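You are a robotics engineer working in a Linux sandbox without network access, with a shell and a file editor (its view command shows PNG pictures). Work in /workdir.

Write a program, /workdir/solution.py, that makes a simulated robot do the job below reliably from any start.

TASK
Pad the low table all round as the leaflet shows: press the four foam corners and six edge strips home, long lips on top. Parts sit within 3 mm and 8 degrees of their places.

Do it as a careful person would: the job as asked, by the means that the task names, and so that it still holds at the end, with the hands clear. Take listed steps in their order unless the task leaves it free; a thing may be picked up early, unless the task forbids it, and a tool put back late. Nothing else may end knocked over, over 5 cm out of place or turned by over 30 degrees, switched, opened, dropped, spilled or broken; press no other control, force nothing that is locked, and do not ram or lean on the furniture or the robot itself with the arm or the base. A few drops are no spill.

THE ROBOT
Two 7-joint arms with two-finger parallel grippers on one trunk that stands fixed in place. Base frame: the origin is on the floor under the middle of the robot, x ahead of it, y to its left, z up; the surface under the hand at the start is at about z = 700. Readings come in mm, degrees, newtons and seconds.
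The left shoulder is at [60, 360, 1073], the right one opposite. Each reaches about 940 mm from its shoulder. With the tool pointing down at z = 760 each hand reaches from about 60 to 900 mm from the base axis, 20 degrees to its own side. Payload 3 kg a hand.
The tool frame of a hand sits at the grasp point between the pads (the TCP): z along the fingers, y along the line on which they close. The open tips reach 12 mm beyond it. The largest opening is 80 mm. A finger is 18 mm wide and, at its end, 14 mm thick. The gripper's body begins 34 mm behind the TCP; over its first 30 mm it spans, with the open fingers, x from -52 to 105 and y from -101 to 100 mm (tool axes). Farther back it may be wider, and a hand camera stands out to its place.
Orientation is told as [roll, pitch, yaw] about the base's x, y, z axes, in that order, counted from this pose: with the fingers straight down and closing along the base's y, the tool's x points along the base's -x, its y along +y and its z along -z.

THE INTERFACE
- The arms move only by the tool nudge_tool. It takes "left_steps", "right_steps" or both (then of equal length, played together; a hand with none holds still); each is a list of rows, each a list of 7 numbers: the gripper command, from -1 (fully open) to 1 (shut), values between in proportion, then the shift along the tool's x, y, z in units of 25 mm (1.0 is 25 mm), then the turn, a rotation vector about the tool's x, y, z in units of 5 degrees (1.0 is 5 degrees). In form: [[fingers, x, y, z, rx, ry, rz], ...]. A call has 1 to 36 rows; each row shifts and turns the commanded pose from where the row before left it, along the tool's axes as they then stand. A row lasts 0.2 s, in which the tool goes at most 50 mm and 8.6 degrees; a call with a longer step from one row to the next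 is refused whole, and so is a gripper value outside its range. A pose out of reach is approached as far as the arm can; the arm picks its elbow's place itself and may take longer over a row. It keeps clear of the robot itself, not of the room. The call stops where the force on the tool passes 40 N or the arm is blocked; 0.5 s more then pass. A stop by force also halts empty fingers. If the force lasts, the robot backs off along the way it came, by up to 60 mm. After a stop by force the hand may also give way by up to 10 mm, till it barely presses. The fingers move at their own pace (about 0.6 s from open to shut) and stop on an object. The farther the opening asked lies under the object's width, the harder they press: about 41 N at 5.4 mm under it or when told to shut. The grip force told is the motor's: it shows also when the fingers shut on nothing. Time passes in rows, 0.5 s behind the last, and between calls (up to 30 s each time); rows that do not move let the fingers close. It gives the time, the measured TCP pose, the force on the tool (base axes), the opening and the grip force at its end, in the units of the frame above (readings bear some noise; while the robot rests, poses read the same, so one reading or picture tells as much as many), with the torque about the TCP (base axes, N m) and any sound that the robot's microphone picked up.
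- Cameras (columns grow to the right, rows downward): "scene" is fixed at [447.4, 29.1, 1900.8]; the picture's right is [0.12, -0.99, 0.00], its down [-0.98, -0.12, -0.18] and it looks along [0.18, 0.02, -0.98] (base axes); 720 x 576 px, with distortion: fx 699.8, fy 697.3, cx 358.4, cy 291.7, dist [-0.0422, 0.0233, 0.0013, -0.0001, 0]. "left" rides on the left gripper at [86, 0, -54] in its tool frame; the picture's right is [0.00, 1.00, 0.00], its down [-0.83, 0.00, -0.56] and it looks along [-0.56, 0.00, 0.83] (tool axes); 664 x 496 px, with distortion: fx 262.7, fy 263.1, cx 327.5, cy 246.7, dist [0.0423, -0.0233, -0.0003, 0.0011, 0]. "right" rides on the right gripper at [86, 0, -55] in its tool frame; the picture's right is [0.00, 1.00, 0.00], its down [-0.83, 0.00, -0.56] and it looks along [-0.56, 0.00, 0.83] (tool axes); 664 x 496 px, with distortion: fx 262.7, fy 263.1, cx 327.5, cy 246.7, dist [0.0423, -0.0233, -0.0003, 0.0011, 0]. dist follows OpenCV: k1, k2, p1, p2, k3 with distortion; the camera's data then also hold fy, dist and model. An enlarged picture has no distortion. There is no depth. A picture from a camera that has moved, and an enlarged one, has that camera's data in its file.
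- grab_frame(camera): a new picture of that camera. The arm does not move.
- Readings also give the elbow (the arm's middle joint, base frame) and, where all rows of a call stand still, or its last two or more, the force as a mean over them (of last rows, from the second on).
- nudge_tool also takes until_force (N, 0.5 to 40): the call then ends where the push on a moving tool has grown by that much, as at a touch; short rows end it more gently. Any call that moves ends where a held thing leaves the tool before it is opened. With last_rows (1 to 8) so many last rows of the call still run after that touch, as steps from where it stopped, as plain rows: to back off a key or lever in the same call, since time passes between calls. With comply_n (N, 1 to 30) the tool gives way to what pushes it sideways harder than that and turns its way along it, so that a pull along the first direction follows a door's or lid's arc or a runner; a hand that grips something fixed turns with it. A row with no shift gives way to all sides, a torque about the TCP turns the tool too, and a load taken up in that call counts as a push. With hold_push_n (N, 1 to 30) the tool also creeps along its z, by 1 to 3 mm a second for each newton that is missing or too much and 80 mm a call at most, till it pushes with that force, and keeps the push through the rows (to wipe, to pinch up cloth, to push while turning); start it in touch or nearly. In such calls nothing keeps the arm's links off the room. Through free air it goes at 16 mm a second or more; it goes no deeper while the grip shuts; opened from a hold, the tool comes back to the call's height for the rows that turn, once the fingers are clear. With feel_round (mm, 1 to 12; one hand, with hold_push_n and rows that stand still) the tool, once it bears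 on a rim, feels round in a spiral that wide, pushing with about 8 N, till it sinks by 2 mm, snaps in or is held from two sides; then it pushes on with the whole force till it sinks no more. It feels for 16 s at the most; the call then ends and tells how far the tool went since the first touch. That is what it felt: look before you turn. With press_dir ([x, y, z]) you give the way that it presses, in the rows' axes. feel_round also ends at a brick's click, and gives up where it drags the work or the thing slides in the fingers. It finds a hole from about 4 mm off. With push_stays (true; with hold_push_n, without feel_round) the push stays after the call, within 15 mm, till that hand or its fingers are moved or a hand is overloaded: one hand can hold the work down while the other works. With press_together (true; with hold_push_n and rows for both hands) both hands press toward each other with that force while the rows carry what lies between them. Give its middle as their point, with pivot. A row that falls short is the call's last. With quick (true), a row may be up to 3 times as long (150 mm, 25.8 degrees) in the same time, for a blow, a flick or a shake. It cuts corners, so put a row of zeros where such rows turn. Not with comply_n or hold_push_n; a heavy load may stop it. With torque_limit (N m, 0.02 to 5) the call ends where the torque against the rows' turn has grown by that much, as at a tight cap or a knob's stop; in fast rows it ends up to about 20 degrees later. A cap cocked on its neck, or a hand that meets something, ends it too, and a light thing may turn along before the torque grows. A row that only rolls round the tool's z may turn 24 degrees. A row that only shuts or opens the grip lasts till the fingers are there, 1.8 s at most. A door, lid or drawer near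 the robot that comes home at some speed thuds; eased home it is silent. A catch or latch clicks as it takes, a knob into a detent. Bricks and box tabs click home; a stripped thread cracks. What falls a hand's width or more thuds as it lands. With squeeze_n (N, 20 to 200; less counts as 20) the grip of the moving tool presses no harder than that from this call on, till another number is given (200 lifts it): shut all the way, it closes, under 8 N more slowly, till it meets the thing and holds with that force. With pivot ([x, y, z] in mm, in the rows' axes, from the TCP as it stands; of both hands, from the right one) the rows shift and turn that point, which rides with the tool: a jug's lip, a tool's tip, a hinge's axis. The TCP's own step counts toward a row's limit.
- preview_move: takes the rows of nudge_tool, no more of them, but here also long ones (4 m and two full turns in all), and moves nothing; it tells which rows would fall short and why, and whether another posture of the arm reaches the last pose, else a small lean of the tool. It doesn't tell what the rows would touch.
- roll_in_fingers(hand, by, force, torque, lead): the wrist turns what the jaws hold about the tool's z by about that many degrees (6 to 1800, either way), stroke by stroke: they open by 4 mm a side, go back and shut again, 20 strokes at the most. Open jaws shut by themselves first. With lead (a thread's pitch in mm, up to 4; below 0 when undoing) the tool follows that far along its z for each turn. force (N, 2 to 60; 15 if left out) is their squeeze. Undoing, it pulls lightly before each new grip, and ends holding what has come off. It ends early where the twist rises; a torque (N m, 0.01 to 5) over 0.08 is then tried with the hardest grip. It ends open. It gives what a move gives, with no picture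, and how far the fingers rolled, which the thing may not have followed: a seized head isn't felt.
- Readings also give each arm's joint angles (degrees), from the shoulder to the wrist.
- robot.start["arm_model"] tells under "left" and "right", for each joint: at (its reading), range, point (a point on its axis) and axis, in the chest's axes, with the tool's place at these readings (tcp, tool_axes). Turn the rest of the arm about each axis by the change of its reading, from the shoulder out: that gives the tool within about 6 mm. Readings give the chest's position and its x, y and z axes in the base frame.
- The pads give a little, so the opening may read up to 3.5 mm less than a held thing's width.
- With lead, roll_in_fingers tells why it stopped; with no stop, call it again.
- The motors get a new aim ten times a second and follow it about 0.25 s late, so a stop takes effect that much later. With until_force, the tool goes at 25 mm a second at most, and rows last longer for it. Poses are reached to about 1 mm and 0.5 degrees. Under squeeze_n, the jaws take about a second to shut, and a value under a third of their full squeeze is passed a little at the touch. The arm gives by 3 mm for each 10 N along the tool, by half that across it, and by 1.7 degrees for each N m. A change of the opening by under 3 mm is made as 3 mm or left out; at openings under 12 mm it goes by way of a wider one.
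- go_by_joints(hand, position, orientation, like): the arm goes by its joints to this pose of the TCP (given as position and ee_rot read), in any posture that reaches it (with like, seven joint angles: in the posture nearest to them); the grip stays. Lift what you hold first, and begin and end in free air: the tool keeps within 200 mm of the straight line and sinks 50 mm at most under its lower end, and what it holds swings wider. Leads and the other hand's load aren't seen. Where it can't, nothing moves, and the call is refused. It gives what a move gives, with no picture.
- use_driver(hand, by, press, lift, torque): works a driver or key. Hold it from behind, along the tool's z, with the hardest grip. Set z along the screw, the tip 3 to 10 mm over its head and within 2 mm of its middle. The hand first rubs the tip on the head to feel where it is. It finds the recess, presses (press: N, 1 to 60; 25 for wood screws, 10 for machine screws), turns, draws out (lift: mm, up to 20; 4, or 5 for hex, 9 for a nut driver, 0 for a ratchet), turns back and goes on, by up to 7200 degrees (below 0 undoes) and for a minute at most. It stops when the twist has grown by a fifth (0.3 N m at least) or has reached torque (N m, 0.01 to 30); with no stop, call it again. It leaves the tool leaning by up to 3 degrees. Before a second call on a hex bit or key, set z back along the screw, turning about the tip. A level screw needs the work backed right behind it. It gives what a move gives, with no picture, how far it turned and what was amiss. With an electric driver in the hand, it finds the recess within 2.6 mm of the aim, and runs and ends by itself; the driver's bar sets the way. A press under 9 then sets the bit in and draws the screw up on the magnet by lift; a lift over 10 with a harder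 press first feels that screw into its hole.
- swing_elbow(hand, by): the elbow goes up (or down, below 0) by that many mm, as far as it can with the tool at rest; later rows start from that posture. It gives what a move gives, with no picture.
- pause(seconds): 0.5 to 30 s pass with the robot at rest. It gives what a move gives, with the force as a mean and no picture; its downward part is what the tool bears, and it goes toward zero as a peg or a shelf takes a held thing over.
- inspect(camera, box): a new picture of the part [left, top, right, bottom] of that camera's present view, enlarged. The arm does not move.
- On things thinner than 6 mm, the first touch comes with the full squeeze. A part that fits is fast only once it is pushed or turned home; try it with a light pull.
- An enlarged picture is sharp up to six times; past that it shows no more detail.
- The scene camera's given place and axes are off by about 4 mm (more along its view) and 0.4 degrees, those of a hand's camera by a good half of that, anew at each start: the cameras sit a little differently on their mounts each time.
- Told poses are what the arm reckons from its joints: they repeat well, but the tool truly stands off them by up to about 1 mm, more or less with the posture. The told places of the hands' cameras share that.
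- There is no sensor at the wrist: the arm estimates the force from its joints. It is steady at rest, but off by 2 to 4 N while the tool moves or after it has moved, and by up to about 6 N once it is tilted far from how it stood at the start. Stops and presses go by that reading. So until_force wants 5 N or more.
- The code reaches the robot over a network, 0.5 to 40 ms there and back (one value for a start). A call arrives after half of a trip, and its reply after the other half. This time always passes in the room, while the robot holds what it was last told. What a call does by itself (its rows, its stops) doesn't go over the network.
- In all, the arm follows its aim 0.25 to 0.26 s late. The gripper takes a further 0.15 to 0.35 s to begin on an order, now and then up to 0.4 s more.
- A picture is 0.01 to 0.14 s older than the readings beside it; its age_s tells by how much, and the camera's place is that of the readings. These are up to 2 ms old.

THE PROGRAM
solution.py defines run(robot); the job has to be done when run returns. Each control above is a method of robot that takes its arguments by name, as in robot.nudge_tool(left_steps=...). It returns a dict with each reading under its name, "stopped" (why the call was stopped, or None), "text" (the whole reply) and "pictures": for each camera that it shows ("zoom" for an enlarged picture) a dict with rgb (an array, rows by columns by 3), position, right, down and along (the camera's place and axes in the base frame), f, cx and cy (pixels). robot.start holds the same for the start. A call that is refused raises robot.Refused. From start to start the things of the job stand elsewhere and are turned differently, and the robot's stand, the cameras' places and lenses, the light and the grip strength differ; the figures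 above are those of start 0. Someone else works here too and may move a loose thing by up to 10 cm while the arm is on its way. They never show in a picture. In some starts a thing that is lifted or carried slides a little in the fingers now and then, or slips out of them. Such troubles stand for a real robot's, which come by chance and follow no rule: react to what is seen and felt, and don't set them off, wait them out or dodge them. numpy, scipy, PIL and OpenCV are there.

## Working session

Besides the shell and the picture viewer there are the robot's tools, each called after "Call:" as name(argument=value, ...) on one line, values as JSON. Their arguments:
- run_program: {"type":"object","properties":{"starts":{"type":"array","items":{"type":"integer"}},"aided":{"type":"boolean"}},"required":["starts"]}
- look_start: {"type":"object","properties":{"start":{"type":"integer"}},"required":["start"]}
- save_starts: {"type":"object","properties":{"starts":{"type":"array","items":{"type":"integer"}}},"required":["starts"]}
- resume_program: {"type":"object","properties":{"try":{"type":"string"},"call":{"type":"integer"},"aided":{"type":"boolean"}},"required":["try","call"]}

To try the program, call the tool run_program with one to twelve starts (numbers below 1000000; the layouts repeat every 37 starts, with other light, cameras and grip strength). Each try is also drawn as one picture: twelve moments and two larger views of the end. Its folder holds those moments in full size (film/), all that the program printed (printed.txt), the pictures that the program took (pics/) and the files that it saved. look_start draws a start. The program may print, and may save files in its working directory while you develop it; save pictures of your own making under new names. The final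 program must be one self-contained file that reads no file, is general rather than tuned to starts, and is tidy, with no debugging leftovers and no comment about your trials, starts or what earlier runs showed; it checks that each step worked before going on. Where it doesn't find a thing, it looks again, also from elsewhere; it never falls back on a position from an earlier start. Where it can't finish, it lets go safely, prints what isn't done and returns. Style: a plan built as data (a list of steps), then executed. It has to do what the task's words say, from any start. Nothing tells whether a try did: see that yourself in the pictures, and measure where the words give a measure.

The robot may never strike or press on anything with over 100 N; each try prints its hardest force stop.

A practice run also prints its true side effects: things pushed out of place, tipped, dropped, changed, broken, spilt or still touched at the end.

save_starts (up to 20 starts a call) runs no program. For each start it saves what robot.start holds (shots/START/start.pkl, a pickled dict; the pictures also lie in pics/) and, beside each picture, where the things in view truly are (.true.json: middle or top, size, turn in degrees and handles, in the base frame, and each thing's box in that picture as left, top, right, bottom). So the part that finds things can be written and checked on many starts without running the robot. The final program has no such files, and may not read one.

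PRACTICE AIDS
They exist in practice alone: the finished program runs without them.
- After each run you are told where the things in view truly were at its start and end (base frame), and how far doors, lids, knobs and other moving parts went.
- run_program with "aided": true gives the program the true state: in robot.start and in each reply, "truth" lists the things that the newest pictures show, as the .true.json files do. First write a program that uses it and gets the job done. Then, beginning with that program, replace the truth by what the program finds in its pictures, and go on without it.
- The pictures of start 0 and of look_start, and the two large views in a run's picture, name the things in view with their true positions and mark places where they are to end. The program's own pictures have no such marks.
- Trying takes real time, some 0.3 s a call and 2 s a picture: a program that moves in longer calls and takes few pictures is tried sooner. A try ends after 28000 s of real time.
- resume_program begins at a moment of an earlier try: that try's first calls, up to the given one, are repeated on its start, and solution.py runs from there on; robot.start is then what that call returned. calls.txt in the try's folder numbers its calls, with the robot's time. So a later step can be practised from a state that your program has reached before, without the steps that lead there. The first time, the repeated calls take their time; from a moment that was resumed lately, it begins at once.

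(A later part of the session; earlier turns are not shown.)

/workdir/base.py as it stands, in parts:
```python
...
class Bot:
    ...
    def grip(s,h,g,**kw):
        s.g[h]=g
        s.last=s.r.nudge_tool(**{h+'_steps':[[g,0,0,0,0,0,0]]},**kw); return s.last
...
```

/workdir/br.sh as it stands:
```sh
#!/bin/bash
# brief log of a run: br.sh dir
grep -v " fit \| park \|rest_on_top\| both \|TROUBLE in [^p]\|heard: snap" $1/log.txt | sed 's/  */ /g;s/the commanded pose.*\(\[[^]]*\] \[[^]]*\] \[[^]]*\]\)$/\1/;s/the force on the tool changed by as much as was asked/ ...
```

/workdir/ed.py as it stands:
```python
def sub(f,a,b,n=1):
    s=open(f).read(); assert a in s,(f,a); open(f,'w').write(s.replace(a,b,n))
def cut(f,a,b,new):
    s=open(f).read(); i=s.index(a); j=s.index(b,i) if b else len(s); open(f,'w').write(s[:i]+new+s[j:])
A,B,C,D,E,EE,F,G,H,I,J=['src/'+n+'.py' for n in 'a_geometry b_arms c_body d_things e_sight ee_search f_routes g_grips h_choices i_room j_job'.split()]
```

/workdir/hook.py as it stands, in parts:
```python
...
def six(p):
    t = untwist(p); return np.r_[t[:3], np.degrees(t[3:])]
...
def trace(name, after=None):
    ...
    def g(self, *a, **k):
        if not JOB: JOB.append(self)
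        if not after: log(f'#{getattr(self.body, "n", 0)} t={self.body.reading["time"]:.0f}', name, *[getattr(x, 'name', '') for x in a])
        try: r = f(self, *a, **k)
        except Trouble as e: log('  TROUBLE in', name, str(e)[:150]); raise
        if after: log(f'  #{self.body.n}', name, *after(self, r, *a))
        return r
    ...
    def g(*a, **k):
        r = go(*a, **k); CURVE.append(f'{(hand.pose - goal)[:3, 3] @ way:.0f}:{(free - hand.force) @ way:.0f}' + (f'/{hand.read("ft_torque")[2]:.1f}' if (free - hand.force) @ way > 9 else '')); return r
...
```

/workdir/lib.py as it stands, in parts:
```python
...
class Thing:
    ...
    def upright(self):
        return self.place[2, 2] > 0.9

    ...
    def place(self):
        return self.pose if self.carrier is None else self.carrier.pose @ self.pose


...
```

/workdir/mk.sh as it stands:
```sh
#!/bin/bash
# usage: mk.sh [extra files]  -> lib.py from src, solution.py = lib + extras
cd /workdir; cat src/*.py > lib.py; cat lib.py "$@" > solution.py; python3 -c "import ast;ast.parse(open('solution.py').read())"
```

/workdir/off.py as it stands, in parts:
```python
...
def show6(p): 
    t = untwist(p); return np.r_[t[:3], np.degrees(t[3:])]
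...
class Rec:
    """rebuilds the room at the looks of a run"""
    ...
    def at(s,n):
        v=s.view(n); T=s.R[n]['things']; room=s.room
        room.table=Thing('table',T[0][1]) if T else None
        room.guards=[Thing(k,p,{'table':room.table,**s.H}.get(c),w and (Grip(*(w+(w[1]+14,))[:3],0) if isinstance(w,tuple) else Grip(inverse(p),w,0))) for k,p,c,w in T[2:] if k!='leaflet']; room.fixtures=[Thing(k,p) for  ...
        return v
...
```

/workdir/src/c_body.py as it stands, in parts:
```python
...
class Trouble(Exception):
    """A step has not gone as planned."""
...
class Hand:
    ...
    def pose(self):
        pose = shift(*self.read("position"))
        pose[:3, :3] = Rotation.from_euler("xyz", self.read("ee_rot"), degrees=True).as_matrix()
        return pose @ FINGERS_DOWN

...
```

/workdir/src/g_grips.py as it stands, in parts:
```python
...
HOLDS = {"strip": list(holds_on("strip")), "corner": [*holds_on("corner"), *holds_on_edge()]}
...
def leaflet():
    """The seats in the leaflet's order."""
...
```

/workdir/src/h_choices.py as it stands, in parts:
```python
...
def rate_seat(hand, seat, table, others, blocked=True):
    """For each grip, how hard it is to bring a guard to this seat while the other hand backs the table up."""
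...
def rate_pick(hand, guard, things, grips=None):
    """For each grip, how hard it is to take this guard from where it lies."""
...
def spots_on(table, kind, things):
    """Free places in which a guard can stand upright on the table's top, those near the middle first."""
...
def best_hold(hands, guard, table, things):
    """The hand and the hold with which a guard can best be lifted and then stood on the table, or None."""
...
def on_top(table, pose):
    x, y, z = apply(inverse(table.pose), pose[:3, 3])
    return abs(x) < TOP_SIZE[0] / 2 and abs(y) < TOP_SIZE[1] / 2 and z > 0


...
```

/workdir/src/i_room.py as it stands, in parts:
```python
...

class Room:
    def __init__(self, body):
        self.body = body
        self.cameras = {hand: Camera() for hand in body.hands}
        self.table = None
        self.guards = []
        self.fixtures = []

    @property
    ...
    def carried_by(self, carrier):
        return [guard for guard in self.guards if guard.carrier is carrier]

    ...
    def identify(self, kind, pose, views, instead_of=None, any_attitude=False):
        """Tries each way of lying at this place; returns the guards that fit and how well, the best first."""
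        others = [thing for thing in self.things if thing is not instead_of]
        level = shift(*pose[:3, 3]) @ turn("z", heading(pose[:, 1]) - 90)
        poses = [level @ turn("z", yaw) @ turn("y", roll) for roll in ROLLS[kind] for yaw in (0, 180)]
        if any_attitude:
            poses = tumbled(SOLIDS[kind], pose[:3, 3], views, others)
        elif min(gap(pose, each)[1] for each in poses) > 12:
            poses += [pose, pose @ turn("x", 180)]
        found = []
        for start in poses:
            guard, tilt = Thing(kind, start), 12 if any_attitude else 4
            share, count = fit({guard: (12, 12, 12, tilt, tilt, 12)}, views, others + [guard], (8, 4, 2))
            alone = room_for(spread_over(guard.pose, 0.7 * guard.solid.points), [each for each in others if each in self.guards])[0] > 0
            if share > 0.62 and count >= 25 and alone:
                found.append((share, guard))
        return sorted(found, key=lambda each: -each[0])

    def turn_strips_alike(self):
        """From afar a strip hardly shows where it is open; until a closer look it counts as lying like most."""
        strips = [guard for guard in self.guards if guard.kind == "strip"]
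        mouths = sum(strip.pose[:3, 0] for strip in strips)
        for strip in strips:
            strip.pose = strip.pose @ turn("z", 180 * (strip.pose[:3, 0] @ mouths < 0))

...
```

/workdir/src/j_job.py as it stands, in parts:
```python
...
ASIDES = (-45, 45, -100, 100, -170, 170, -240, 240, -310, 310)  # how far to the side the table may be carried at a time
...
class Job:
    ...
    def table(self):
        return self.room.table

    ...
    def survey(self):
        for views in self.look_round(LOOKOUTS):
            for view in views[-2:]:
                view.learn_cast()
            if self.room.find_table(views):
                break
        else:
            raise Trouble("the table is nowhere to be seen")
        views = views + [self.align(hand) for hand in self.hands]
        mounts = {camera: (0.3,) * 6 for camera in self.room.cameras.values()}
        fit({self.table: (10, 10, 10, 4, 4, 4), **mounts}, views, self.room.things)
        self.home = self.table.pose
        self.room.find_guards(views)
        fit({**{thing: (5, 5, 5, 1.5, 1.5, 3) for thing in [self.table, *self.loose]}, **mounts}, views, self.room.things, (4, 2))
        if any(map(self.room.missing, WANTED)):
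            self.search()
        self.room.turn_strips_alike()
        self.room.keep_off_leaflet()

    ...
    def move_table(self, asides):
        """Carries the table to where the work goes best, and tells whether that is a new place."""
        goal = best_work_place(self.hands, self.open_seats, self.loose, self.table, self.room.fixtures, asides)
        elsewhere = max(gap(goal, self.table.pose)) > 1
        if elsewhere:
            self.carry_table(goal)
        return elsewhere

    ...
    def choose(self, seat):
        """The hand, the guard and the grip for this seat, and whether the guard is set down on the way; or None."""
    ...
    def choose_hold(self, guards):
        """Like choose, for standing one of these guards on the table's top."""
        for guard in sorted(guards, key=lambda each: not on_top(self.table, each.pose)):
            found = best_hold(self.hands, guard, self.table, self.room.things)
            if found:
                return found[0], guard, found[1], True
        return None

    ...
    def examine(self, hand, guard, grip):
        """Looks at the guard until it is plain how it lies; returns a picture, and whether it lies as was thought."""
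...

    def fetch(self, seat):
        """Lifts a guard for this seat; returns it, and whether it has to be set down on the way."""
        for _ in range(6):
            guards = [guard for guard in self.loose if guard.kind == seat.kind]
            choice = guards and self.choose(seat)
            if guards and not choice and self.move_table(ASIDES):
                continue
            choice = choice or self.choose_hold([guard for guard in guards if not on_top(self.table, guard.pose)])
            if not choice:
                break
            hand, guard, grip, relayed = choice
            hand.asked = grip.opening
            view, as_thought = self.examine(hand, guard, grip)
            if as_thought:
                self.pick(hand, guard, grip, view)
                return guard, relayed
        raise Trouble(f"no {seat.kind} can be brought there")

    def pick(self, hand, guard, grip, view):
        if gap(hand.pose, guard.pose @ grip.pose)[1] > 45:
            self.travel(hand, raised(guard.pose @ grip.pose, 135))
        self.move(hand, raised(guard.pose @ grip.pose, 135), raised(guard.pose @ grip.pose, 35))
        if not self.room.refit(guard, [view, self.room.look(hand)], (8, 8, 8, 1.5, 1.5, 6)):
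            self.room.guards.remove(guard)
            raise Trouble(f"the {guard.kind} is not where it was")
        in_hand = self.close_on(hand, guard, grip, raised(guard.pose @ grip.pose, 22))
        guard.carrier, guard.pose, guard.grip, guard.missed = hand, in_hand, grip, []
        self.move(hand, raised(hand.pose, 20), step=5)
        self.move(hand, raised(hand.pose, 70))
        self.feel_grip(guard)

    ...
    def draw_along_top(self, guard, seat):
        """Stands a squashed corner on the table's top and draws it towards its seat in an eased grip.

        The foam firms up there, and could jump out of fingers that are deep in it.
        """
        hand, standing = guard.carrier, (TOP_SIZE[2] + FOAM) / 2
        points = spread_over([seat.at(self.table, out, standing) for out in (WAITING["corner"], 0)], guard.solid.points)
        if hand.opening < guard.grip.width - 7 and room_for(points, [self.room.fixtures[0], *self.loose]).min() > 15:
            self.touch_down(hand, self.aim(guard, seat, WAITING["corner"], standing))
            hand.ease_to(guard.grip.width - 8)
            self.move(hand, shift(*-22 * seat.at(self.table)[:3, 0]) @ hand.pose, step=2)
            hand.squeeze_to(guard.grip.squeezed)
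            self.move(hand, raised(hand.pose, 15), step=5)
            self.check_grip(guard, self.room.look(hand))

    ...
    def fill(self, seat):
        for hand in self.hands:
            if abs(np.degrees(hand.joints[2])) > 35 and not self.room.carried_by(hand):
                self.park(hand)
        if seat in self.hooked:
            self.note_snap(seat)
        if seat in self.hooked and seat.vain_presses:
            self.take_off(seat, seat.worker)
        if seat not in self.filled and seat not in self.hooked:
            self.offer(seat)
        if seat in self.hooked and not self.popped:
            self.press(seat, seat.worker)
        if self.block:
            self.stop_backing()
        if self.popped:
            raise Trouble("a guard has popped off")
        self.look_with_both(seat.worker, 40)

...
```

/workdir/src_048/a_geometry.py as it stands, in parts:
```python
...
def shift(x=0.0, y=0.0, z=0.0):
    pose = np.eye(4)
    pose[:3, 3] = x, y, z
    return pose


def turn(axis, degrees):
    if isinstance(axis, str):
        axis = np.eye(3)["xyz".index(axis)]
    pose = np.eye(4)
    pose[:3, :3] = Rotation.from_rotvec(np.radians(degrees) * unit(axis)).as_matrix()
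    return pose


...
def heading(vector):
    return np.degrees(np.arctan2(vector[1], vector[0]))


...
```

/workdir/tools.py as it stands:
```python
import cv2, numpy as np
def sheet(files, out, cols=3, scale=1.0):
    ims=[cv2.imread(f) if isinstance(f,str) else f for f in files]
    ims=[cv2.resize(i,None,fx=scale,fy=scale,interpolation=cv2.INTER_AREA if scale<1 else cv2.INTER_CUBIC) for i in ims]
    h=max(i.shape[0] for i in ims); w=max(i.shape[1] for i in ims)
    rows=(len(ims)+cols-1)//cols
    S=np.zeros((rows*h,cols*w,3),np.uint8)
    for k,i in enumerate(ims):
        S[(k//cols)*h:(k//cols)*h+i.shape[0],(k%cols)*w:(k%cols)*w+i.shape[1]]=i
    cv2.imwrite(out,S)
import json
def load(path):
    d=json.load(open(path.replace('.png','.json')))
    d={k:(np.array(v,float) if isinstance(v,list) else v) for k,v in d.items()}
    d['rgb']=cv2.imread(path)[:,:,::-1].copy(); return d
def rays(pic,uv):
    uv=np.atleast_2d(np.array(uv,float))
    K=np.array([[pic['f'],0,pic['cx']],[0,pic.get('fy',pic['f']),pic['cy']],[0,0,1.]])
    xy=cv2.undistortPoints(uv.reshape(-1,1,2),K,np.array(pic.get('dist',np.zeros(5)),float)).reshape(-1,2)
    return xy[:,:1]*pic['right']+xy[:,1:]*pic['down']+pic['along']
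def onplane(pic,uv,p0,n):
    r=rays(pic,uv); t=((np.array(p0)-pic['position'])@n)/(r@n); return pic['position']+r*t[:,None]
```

```bash
cd /workdir; cat > e2.py <<'E'
from ed import *
sub(J,'[self.room.fixtures[0], *self.loose]','self.loose')
sub(J,'if seat not in self.filled and seat not in self.hooked:\n            self.offer','if seat not in self.filled and seat not in self.hooked and not self.popped:\n            self.offer')
E
python3 e2.py; cat >> hook.py <<'E'
trace('draw_along_top', lambda j, r, g, s: [g.carrier.opening, six(g.grip.pose @ g.pose)])
trace('line_up', lambda j, r, *a: ['aside', r])
trace('check_padding', lambda j, r: ['open', [s.name for s in j.open_seats], 'hooked', len(j.hooked)])
E
./mk.sh hook.py; W=150 ./br.sh runs/048_start10 | grep -v "examine\|close_on\|take_places\|push_on\|off_seat" | awk '/^#6[0-9][0-9] /{f=1} f' | head -120
```

```text
#606 t=803 move_table 
#606 t=803 carry_table 
 #624 choose left [593. 115.8 868.1] grip 2 
 #626 by joints [-13.6 -5.2 -2. 123.3 -0.2 61.9 -80.6] 876.7
 #682 push_home True past 1.04 F -1.22 [1. 0.2 3.5] hold [-1.4 1.8 -0.5] curve -11:2 -9:2 -7:1 -7:2 -5:3 -4:3 -2:3 -1:1 1:2 1:1
#688 t=946 pad the strip other short side
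 #689 choose right [464.1 131.6 864.3] grip 10 
 #750 push_home True past 1.7 F -4.07 [-5.1 2.8 0.7] hold [-0.6 1.9 0.3] curve -10:3 -9:4 -8:5 -6:4 -4:3 -3:5 -3:6 -0:3 0:6 2:6 2:3
#756 t=1020 pad one strip second long side
 #757 choose left [764.8 518. 727.5] grip 10 
 #809 stopped in row 7 (left hand): touch; [] [-1.4, 1.9, 0.1] [-1.4, -0.3, 0.9]
 #842 push_home False past -3.67 F -6.7 [-3. 6.1 1.2] hold [ 3.5 -10.4 1.2] curve -15:-2 -15:-0 -15:2 -14:3 -14:5 -12:7 -12:8 -9:5 -9:8 -7:8 -6:10/0.4
#846 t=1131 draw_back one strip second long side
#861 t=1145 draw_back one strip second long side
 TROUBLE in pad the strip has slid in the fingers
#864 t=1146 recover
#864 t=1146 set_down 
 #869 stopped in row 9 (left hand): touch; [] [-0.9, -1.8, 0.0] [-0.6, 0.1, 0.5]
#872 t=1162 search
#876 t=1168 pad one strip second long side
 #876 choose left [584.7 169. 872.2] grip 8 
 #928 stopped in row 6 (left hand): touch; [] [-2.5, 2.5, 0.5] [-1.2, -0.6, 0.8]
 #967 push_home False past 0.93 F -15.11 [-2.5 14.9 6.2] hold [ 3.4 -19.7 2.1] curve -15:-7 -15:-4 -14:-3 -13:-1 -13:-0 -13:2 -12:3 -11:1 -9:-0 -8:2 -
 #969 stopped in row 3 (left hand): the held thing left the tool; [-1.1, 1.1, -0.7] [-0.7, 1.2, -1.1] [626.6 297.3 866.7]
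 TROUBLE in pad the strip is not in the fingers
#975 t=1280 recover
#979 t=1284 search
#983 t=1291 pad one strip second long side
 #983 choose NONE
#983 t=1291 move_table 
#983 t=1291 carry_table 
 #1001 choose left [631. 289.1 729.4] grip 78 RELAY
 #1006 choose left [629.4 288.7 735.1] grip 328 RELAY
#1024 t=1408 set_down 
#1024 t=1408 hand_over 
 #1049 by joints [-13.6 -5.1 -2. 123.2 0. 62. -80.7] 1456.2
 #1054 stopped in row 11 (right hand): touch; [] [-1.7, 1.6, 1.4] [-1.2, 1.8, 0.7]
 #1063 choose left [514.7 47.8 866.9] grip 10 
 #1107 stopped in row 4 (left hand): touch; [] [-1.0, 2.9, 2.0] [-0.3, 1.2, 0.6]
 #1114 stopped in row 7 (left hand): touch; [] [-0.2, 0.0, 1.1] [-0.9, 0.2, 1.2]
 #1147 push_home False past -4.3 F -7.64 [-0.5 7.6 5.1] hold [ -1. -13.1 2.1] curve -15:-5 -15:-1 -15:-0 -15:2 -14:3 -13:4 -13:5 -12:5 -11:7 -10:8 -8:
#1151 t=1589 draw_back one strip second long side
 #1152 stopped in row 6 (left hand): the held thing left the tool; [-0.6, -0.1, 1.2] [-0.5, 1.3, 0.4] [670.1 181.4 864.1]
 TROUBLE in pad the strip is not in the fingers
#1160 t=1597 recover
#1164 t=1601 search
#1168 t=1608 pad one strip second long side
 #1168 choose NONE
#1168 t=1608 move_table 
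#1168 t=1608 carry_table 
 #1186 choose left [666.2 140.8 731.6] grip 79 RELAY
 #1191 choose left [674.6 139.3 717. ] grip 417 RELAY
 TROUBLE in pad the strip is not where it was
#1199 t=1714 recover
#1199 t=1714 search
#1203 t=1725 pad one strip second long side
 #1203 choose left [666.5 140. 732.9] grip 7 RELAY
 #1208 choose left [666.7 137.7 734.9] grip 328 RELAY
#1228 t=1775 set_down 
#1228 t=1775 hand_over 
 #1257 stopped in row 11 (right hand): touch; [] [-0.4, 0.8, 1.1] [-0.4, -0.2, 2.0]
 #1266 choose left [556.3 -62.7 872.6] grip 11 
 #1286 stopped in row 3 (left hand): the held thing left the tool; [1.0, -1.2, 2.2] [-0.5, 1.3, 1.2] [556.7 -68.9 974.4]
 TROUBLE in pad the strip is not in the fingers
#1290 t=1881 recover
#1294 t=1886 search
#1310 t=1934 pad one strip second long side
 #1310 choose left [555.3 -64.3 872.3] grip 11 
 #1328 stopped in row 11 (left hand): the held thing left the tool; [-1.7, -0.2, 0.5] [-0.2, 0.9, 0.8] [ 557.6 245.7 1049.2]
 TROUBLE in pad stopped in row 11 (left hand): the held thing left the tool; the commanded pose is now the measured one
#1331 t=1973 recover
#1335 t=1977 search
#1339 t=1982 pad one strip second long side
 #1341 by joints [-16.8 -5.3 1. 123.6 0.3 61.4 -80.8] 1988.3
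 #1341 choose left [533.6 194.5 725.1] grip 2 
 #1346 choose left [531.4 197.3 721.9] grip 359 RELAY
#1364 t=2039 set_down 
#1364 t=2039 hand_over 
 #1397 stopped in row 12 (right hand): touch; [] [-0.9, 0.0, 1.2] [-1.0, 1.6, 0.9]
 #1406 choose left [556.4 -62.6 872.8] grip 2 
 #1481 push_home True past 4.56 F -2.01 [1. 1.8 0. ] hold [-2.2 -3. 2.4] curve -11:4 -10:6 -7:5 -7:5 -5:5 -4:6 -3:6 -2:7 -1:7 0:9/-0.1 2:6 4:9 4:10/-0
#1487 t=2213 pad the other strip second long side
 #1487 choose NONE
#1487 t=2213 move_table 
 TROUBLE in pad no strip can be brought there
#1487 t=2213 recover
#1487 t=2213 search
#1491 t=2232 pad the other strip second long side
 #1491 choose NONE
#1491 t=2232 move_table 
 TROUBLE in pad no strip can be brought there
#1491 t=2232 recover
#1491 t=2232 search
#1495 t=2245 pad the other strip second long side
 #1495 choose NONE
#1495 t=2245 move_table 
 TROUBLE in pad no strip can be brought there
#1495 t=2245 recover
#1495 t=2245 search
#1499 t=2258 pad the other strip second long side
 #1499 choose NONE
#1499 t=2258 move_table 
 TROUBLE in pad no strip can be brought there
#1499 t=2258 recover
#1499 t=2258 search
#1503 t=2271 pad the other strip second long side
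 #1503 choose NONE
#1503 t=2271 move_table 
 TROUBLE in pad no strip can be brought there
#1503 t=2271 recover
#1503 t=2271 search
#1507 t=2285 pad the other strip second long side
 #1507 choose NONE
#1507 t=2285 move_table 
 TROUBLE in pad no strip can be brought there
#1507 t=2285 recover
#1507 t=2285 search
#1511 t=2299 pad the other strip second long side
 #1511 choose NONE
#1511 t=2299 move_table 
```

```bash
cd /workdir; cat > t66.py <<'E'
from off import *
import time
R=Rec('runs/048_start10'); n=max(k for k in R.R if k<=1491); R.at(n); room=R.room; H=R.b.hands
np.set_printoptions(precision=1,suppress=True,linewidth=200)
print(show6(room.table.pose), room.fixtures[0].pose[:3,3])
L=room.carried_by(None)
for g in L:
    print(g.kind,show6(g.pose),g.missed)
    for h in H:
        a=rate_pick(h,g,room.things); b=rate_pick(h,g,room.things,HOLDS[g.kind]); print(h.name,a.min(),b.min(),np.isfinite(b).sum())
    print(best_hold(H,g,room.table,room.things))
    others=[t for t in room.things if t is not g]
    sp=spots_on(room.table,'strip',others); print(len(sp))
seats=leaflet()
for h in H: print(rate_seat(h,seats[-1],room.table,room.fixtures))
r0=Rec('runs/048_start10'); r0.at(max(k for k in r0.R if k<=30)); print([show6(g.pose)[[0,1,2,5]] for g in r0.room.guards], show6(r0.room.table.pose))
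E
python3 t66.py; grep -n "carry_table" -A8 runs/048_start10/log.txt | grep "fit table" | sed 's/  */ /g' | cut -c1-150 | head; tail -n 12 runs/048_start10/printed.txt | cut -c1-200
```

```text
[557.  -75.5 848.6  -0.3  -3.  -17.1] [988.8 173.8 713.8]
strip [835.7 516.3 726.8   4.  -63.3  -3.1] []
left inf inf 0
right inf inf 0
None
30
[1.2 1.4 0.1 0.8 0.1 inf 0.1 1.  inf inf 0.1 inf 0.1 inf 0.1 inf]
[inf inf inf inf inf inf inf inf inf inf inf inf inf inf inf inf]
[array([ 760.2, -155.4,  732.9,   -3.2]), array([764.8, 518. , 727.5,   1.8]), array([ 832.9, -155.5,  732.6,    1. ]), array([841.6, 518.5, 726.8,  -2.6]), array([ 902.4, -153.9,  736.4,   -0.8]), array([908.8, 516.4, 730.7,  -2.9]), array([ 666.1, -204.4,  731.4,  136.8]), array([669.9, 455.4, 730.1, 130.8]), array([ 667.1, -106.4,  733.2,  133.9]), array([668.5, 552. , 727.2, 139.5])] [611.3 153.8 849.3  -0.   -3.3  -8.2]
9- #14 fit table None ok 0.65 334 moved [-0.7 -0.8 -1.7 -0.3 0.1 0.1] err [-0.6 -0.6 0.5] dyaw -0.1 tilt 3.2/3 
14- #28 fit table None ok 0.72 433 moved [ 2.4 0.2 -1.8 -0.4 0.1 0. ] err [0.5 0.1 0.5] dyaw -0.2 tilt 3.2/3 
194- #610 fit table None ok 0.60 386 moved [-1.7 1.4 2. 0.9 -0.9 -0.3] err [-2. 3.2 1. ] dyaw -0.0 tilt 3.3/3 
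199- #624 fit table None ok 0.61 524 moved [ 1.4 -1.2 1.8 0.3 -1. 0.3] err [-0.6 -0. 0.8] dyaw -0.4 tilt 3.2/3 
325- #987 fit table None ok 0.51 439 moved [-1.9 -0.7 -1.7 -0.1 0.2 0.1] err [-2. 0.7 1.4] dyaw 0.0 tilt 3.2/3 
330- #1001 fit table None ok 0.55 563 moved [ 1.8 -0.1 -2.1 -0.4 0.2 -0.3] err [-0.3 0. 1.1] dyaw -0.4 tilt 3.2/3 
386- #1172 fit table None ok 0.50 429 moved [ 0.3 -1. -1.1 0.3 0.3 0.1] err [-1. 0.3 1.3] dyaw -0.7 tilt 3.2/3 
391- #1186 fit table None ok 0.54 553 moved [ 0.8 1.1 -1.3 -0. 0.3 0. ] err [-0.4 -0. 1.1] dyaw 0.3 tilt 3.2/3 
press on one strip of the second long side: the strip is not in the fingers
press on one strip of the second long side: the strip is not where it was
press on one strip of the second long side: the strip is not in the fingers
press on one strip of the second long side: stopped in row 11 (left hand): the held thing left the tool; the commanded pose is now the measured one
press on the other strip of the second long side: no strip can be brought there
press on the other strip of the second long side: no strip can be brought there
press on the other strip of the second long side: no strip can be brought there
press on the other strip of the second long side: no strip can be brought there
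press on the other strip of the second long side: no strip can be brought there
press on the other strip of the second long side: no strip can be brought there
press on the other strip of the second long side: no strip can be brought there
Not done: press on the other strip of the second long side; put the table back; look the padding over; take the hands away
```

```bash
cd /workdir; cat > t67.py <<'E'
from off import *
R=Rec('runs/048_start10'); np.set_printoptions(precision=1,suppress=True,linewidth=200)
last=None
for n,r in R.R.items():
    g=[p for k,p,c,w in r['things'] if k=='strip' and c is None and np.linalg.norm(p[:2,3]-(838,517))<25]
    t=[(x['centre'],x['tilt'],x['yaw']) for x in r['reading'].get('truth',[]) if 'strip' in x['name'] and 'centre' in x and np.linalg.norm(np.subtract(x['centre'][:2],(838,517)))<25]
    s=(str([show6(p).round() for p in g]),)
    if s!=last: print(n,s,t)
    last=s
E
python3 t67.py | cut -c1-200
```

```text
3 ('[]',) [([833.0, 515.0, 732.0], 90, -91.0)]
13 ('[array([842., 518., 727.,   4., -63.,  -3.])]',) [([833.0, 515.0, 732.0], 90, -91.0)]
879 ('[array([837., 519., 725.,   4., -63.,  -3.])]',) [([831.0, 515.0, 732.0], 90, -92.0)]
986 ('[array([837., 519., 724.,   4., -63.,  -3.])]',) [([831.0, 515.0, 732.0], 90, -92.0)]
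1301 ('[array([837., 518., 723.,   4., -63.,  -3.])]',) [([831.0, 515.0, 732.0], 90, -92.0)]
1305 ('[array([837., 517., 724.,   4., -63.,  -3.])]',) [([831.0, 515.0, 732.0], 90, -92.0)]
1309 ('[array([837., 516., 724.,   4., -63.,  -3.])]',) [([831.0, 515.0, 732.0], 90, -92.0)]
1313 ('[array([836., 516., 727.,   4., -63.,  -3.])]',) [([831.0, 515.0, 732.0], 90, -92.0)]
1494 ('[array([836., 517., 727.,   4., -63.,  -3.])]',) [([831.0, 515.0, 732.0], 90, -92.0)]
1502 ('[array([836., 517., 726.,   4., -63.,  -3.])]',) [([831.0, 515.0, 732.0], 90, -92.0)]
```

```bash
cd /workdir; cat src/a_geometry.py | sed -n 1,80p; cat > e3.py <<'E'
from ed import *
sub(I,'''        level = shift(*pose[:3, 3]) @ turn("z", heading(pose[:, 1]) - 90)
        poses = [level @ turn("z", yaw)''','''        poses = [levelled(pose) @ turn("z", yaw)''')
sub(I,'''class Room:''','''def levelled(pose):
    """The pose of a guard that stands upright in the same place."""
    return shift(*pose[:3, 3]) @ turn("z", heading(pose[:, 1]) - 90)


class Room:''')
sub(I,'''strip.pose = strip.pose @ turn("z", 180 * (strip.pose[:3, 0] @ mouths < 0))''','''strip.pose = levelled(strip.pose) @ turn("z", 180 * (levelled(strip.pose)[:3, 0] @ mouths < 0))''')
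cut(J,'    def fetch(self, seat):','    def pick(','''    def make_way(self, seat):
        """Like choose, but moves the table if need be; a guard that seems out of reach as it lies is counted as upright."""
        guards = [guard for guard in self.loose if guard.kind == seat.kind]
        choice = guards and self.choose(seat)
        if guards and not choice and self.move_table(ASIDES):
            choice = self.choose(seat)
        choice = choice or self.choose_hold([guard for guard in guards if not on_top(self.table, guard.pose)])
        if not choice and not all(guard.upright for guard in guards):
            for guard in guards:
                guard.pose = levelled(guard.pose)
            return self.make_way(seat)
        return choice

    def fetch(self, seat):
        """Lifts a guard for this seat; returns it, and whether it has to be set down on the way."""
        for _ in range(5):
            choice = self.make_way(seat)
            if not choice:
                break
            hand, guard, grip, relayed = choice
            hand.asked = grip.opening
            view, as_thought = self.examine(hand, guard, grip)
            if as_thought:
                self.pick(hand, guard, grip, view)
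                return guard, relayed
        raise Trouble(f"no {seat.kind} can be brought there")

''')
E
python3 e3.py; ./mk.sh hook.py
```

```text
"""Pads a low table with four foam corners and six foam edge strips.

Lengths are in mm, angles in degrees, forces in N; poses are 4 x 4 matrices.
A guard's frame has its origin in the middle of its bounding box, x towards
the mouth of its slot and z towards its long lip.  The table's frame lies in
the middle of its top, x along the long sides and z up.
"""
import itertools
from dataclasses import dataclass, field

import cv2
import numpy as np
from scipy.optimize import least_squares, linear_sum_assignment
from scipy.spatial import ConvexHull
from scipy.spatial.distance import cdist
from scipy.spatial.transform import Rotation

UP = np.array([0.0, 0.0, 1.0])


# ---------------------------------------------------------------- poses

def shift(x=0.0, y=0.0, z=0.0):
    pose = np.eye(4)
    pose[:3, 3] = x, y, z
    return pose


def turn(axis, degrees):
    if isinstance(axis, str):
        axis = np.eye(3)["xyz".index(axis)]
    pose = np.eye(4)
    pose[:3, :3] = Rotation.from_rotvec(np.radians(degrees) * unit(axis)).as_matrix()
    return pose


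def twist(step):
    """The pose of a shift (mm) followed by a rotation vector (radians)."""
    pose = shift(*step[:3])
    pose[:3, :3] = Rotation.from_rotvec(step[3:6]).as_matrix()
    return pose


def untwist(pose):
    return np.r_[pose[:3, 3], Rotation.from_matrix(pose[:3, :3]).as_rotvec()]


def inverse(pose):
    back = np.eye(4)
    back[:3, :3] = pose[:3, :3].T
    back[:3, 3] = -pose[:3, :3].T @ pose[:3, 3]
    return back


def apply(pose, points):
    return np.asarray(points, float) @ pose[:3, :3].T + pose[:3, 3]


def unit(vector):
    vector = np.asarray(vector, float)
    return vector / np.maximum(np.linalg.norm(vector, axis=-1, keepdims=True), 1e-9)


def gap(a, b):
    """How far two poses lie apart, in mm and in degrees."""
    step = untwist(inverse(a) @ b)
    return np.linalg.norm(step[:3]), np.degrees(np.linalg.norm(step[3:]))


def heading(vector):
    return np.degrees(np.arctan2(vector[1], vector[0]))


def wrap(degrees):
    return (degrees + 180.0) % 360.0 - 180.0


FINGERS_DOWN = turn("y", 180)
```

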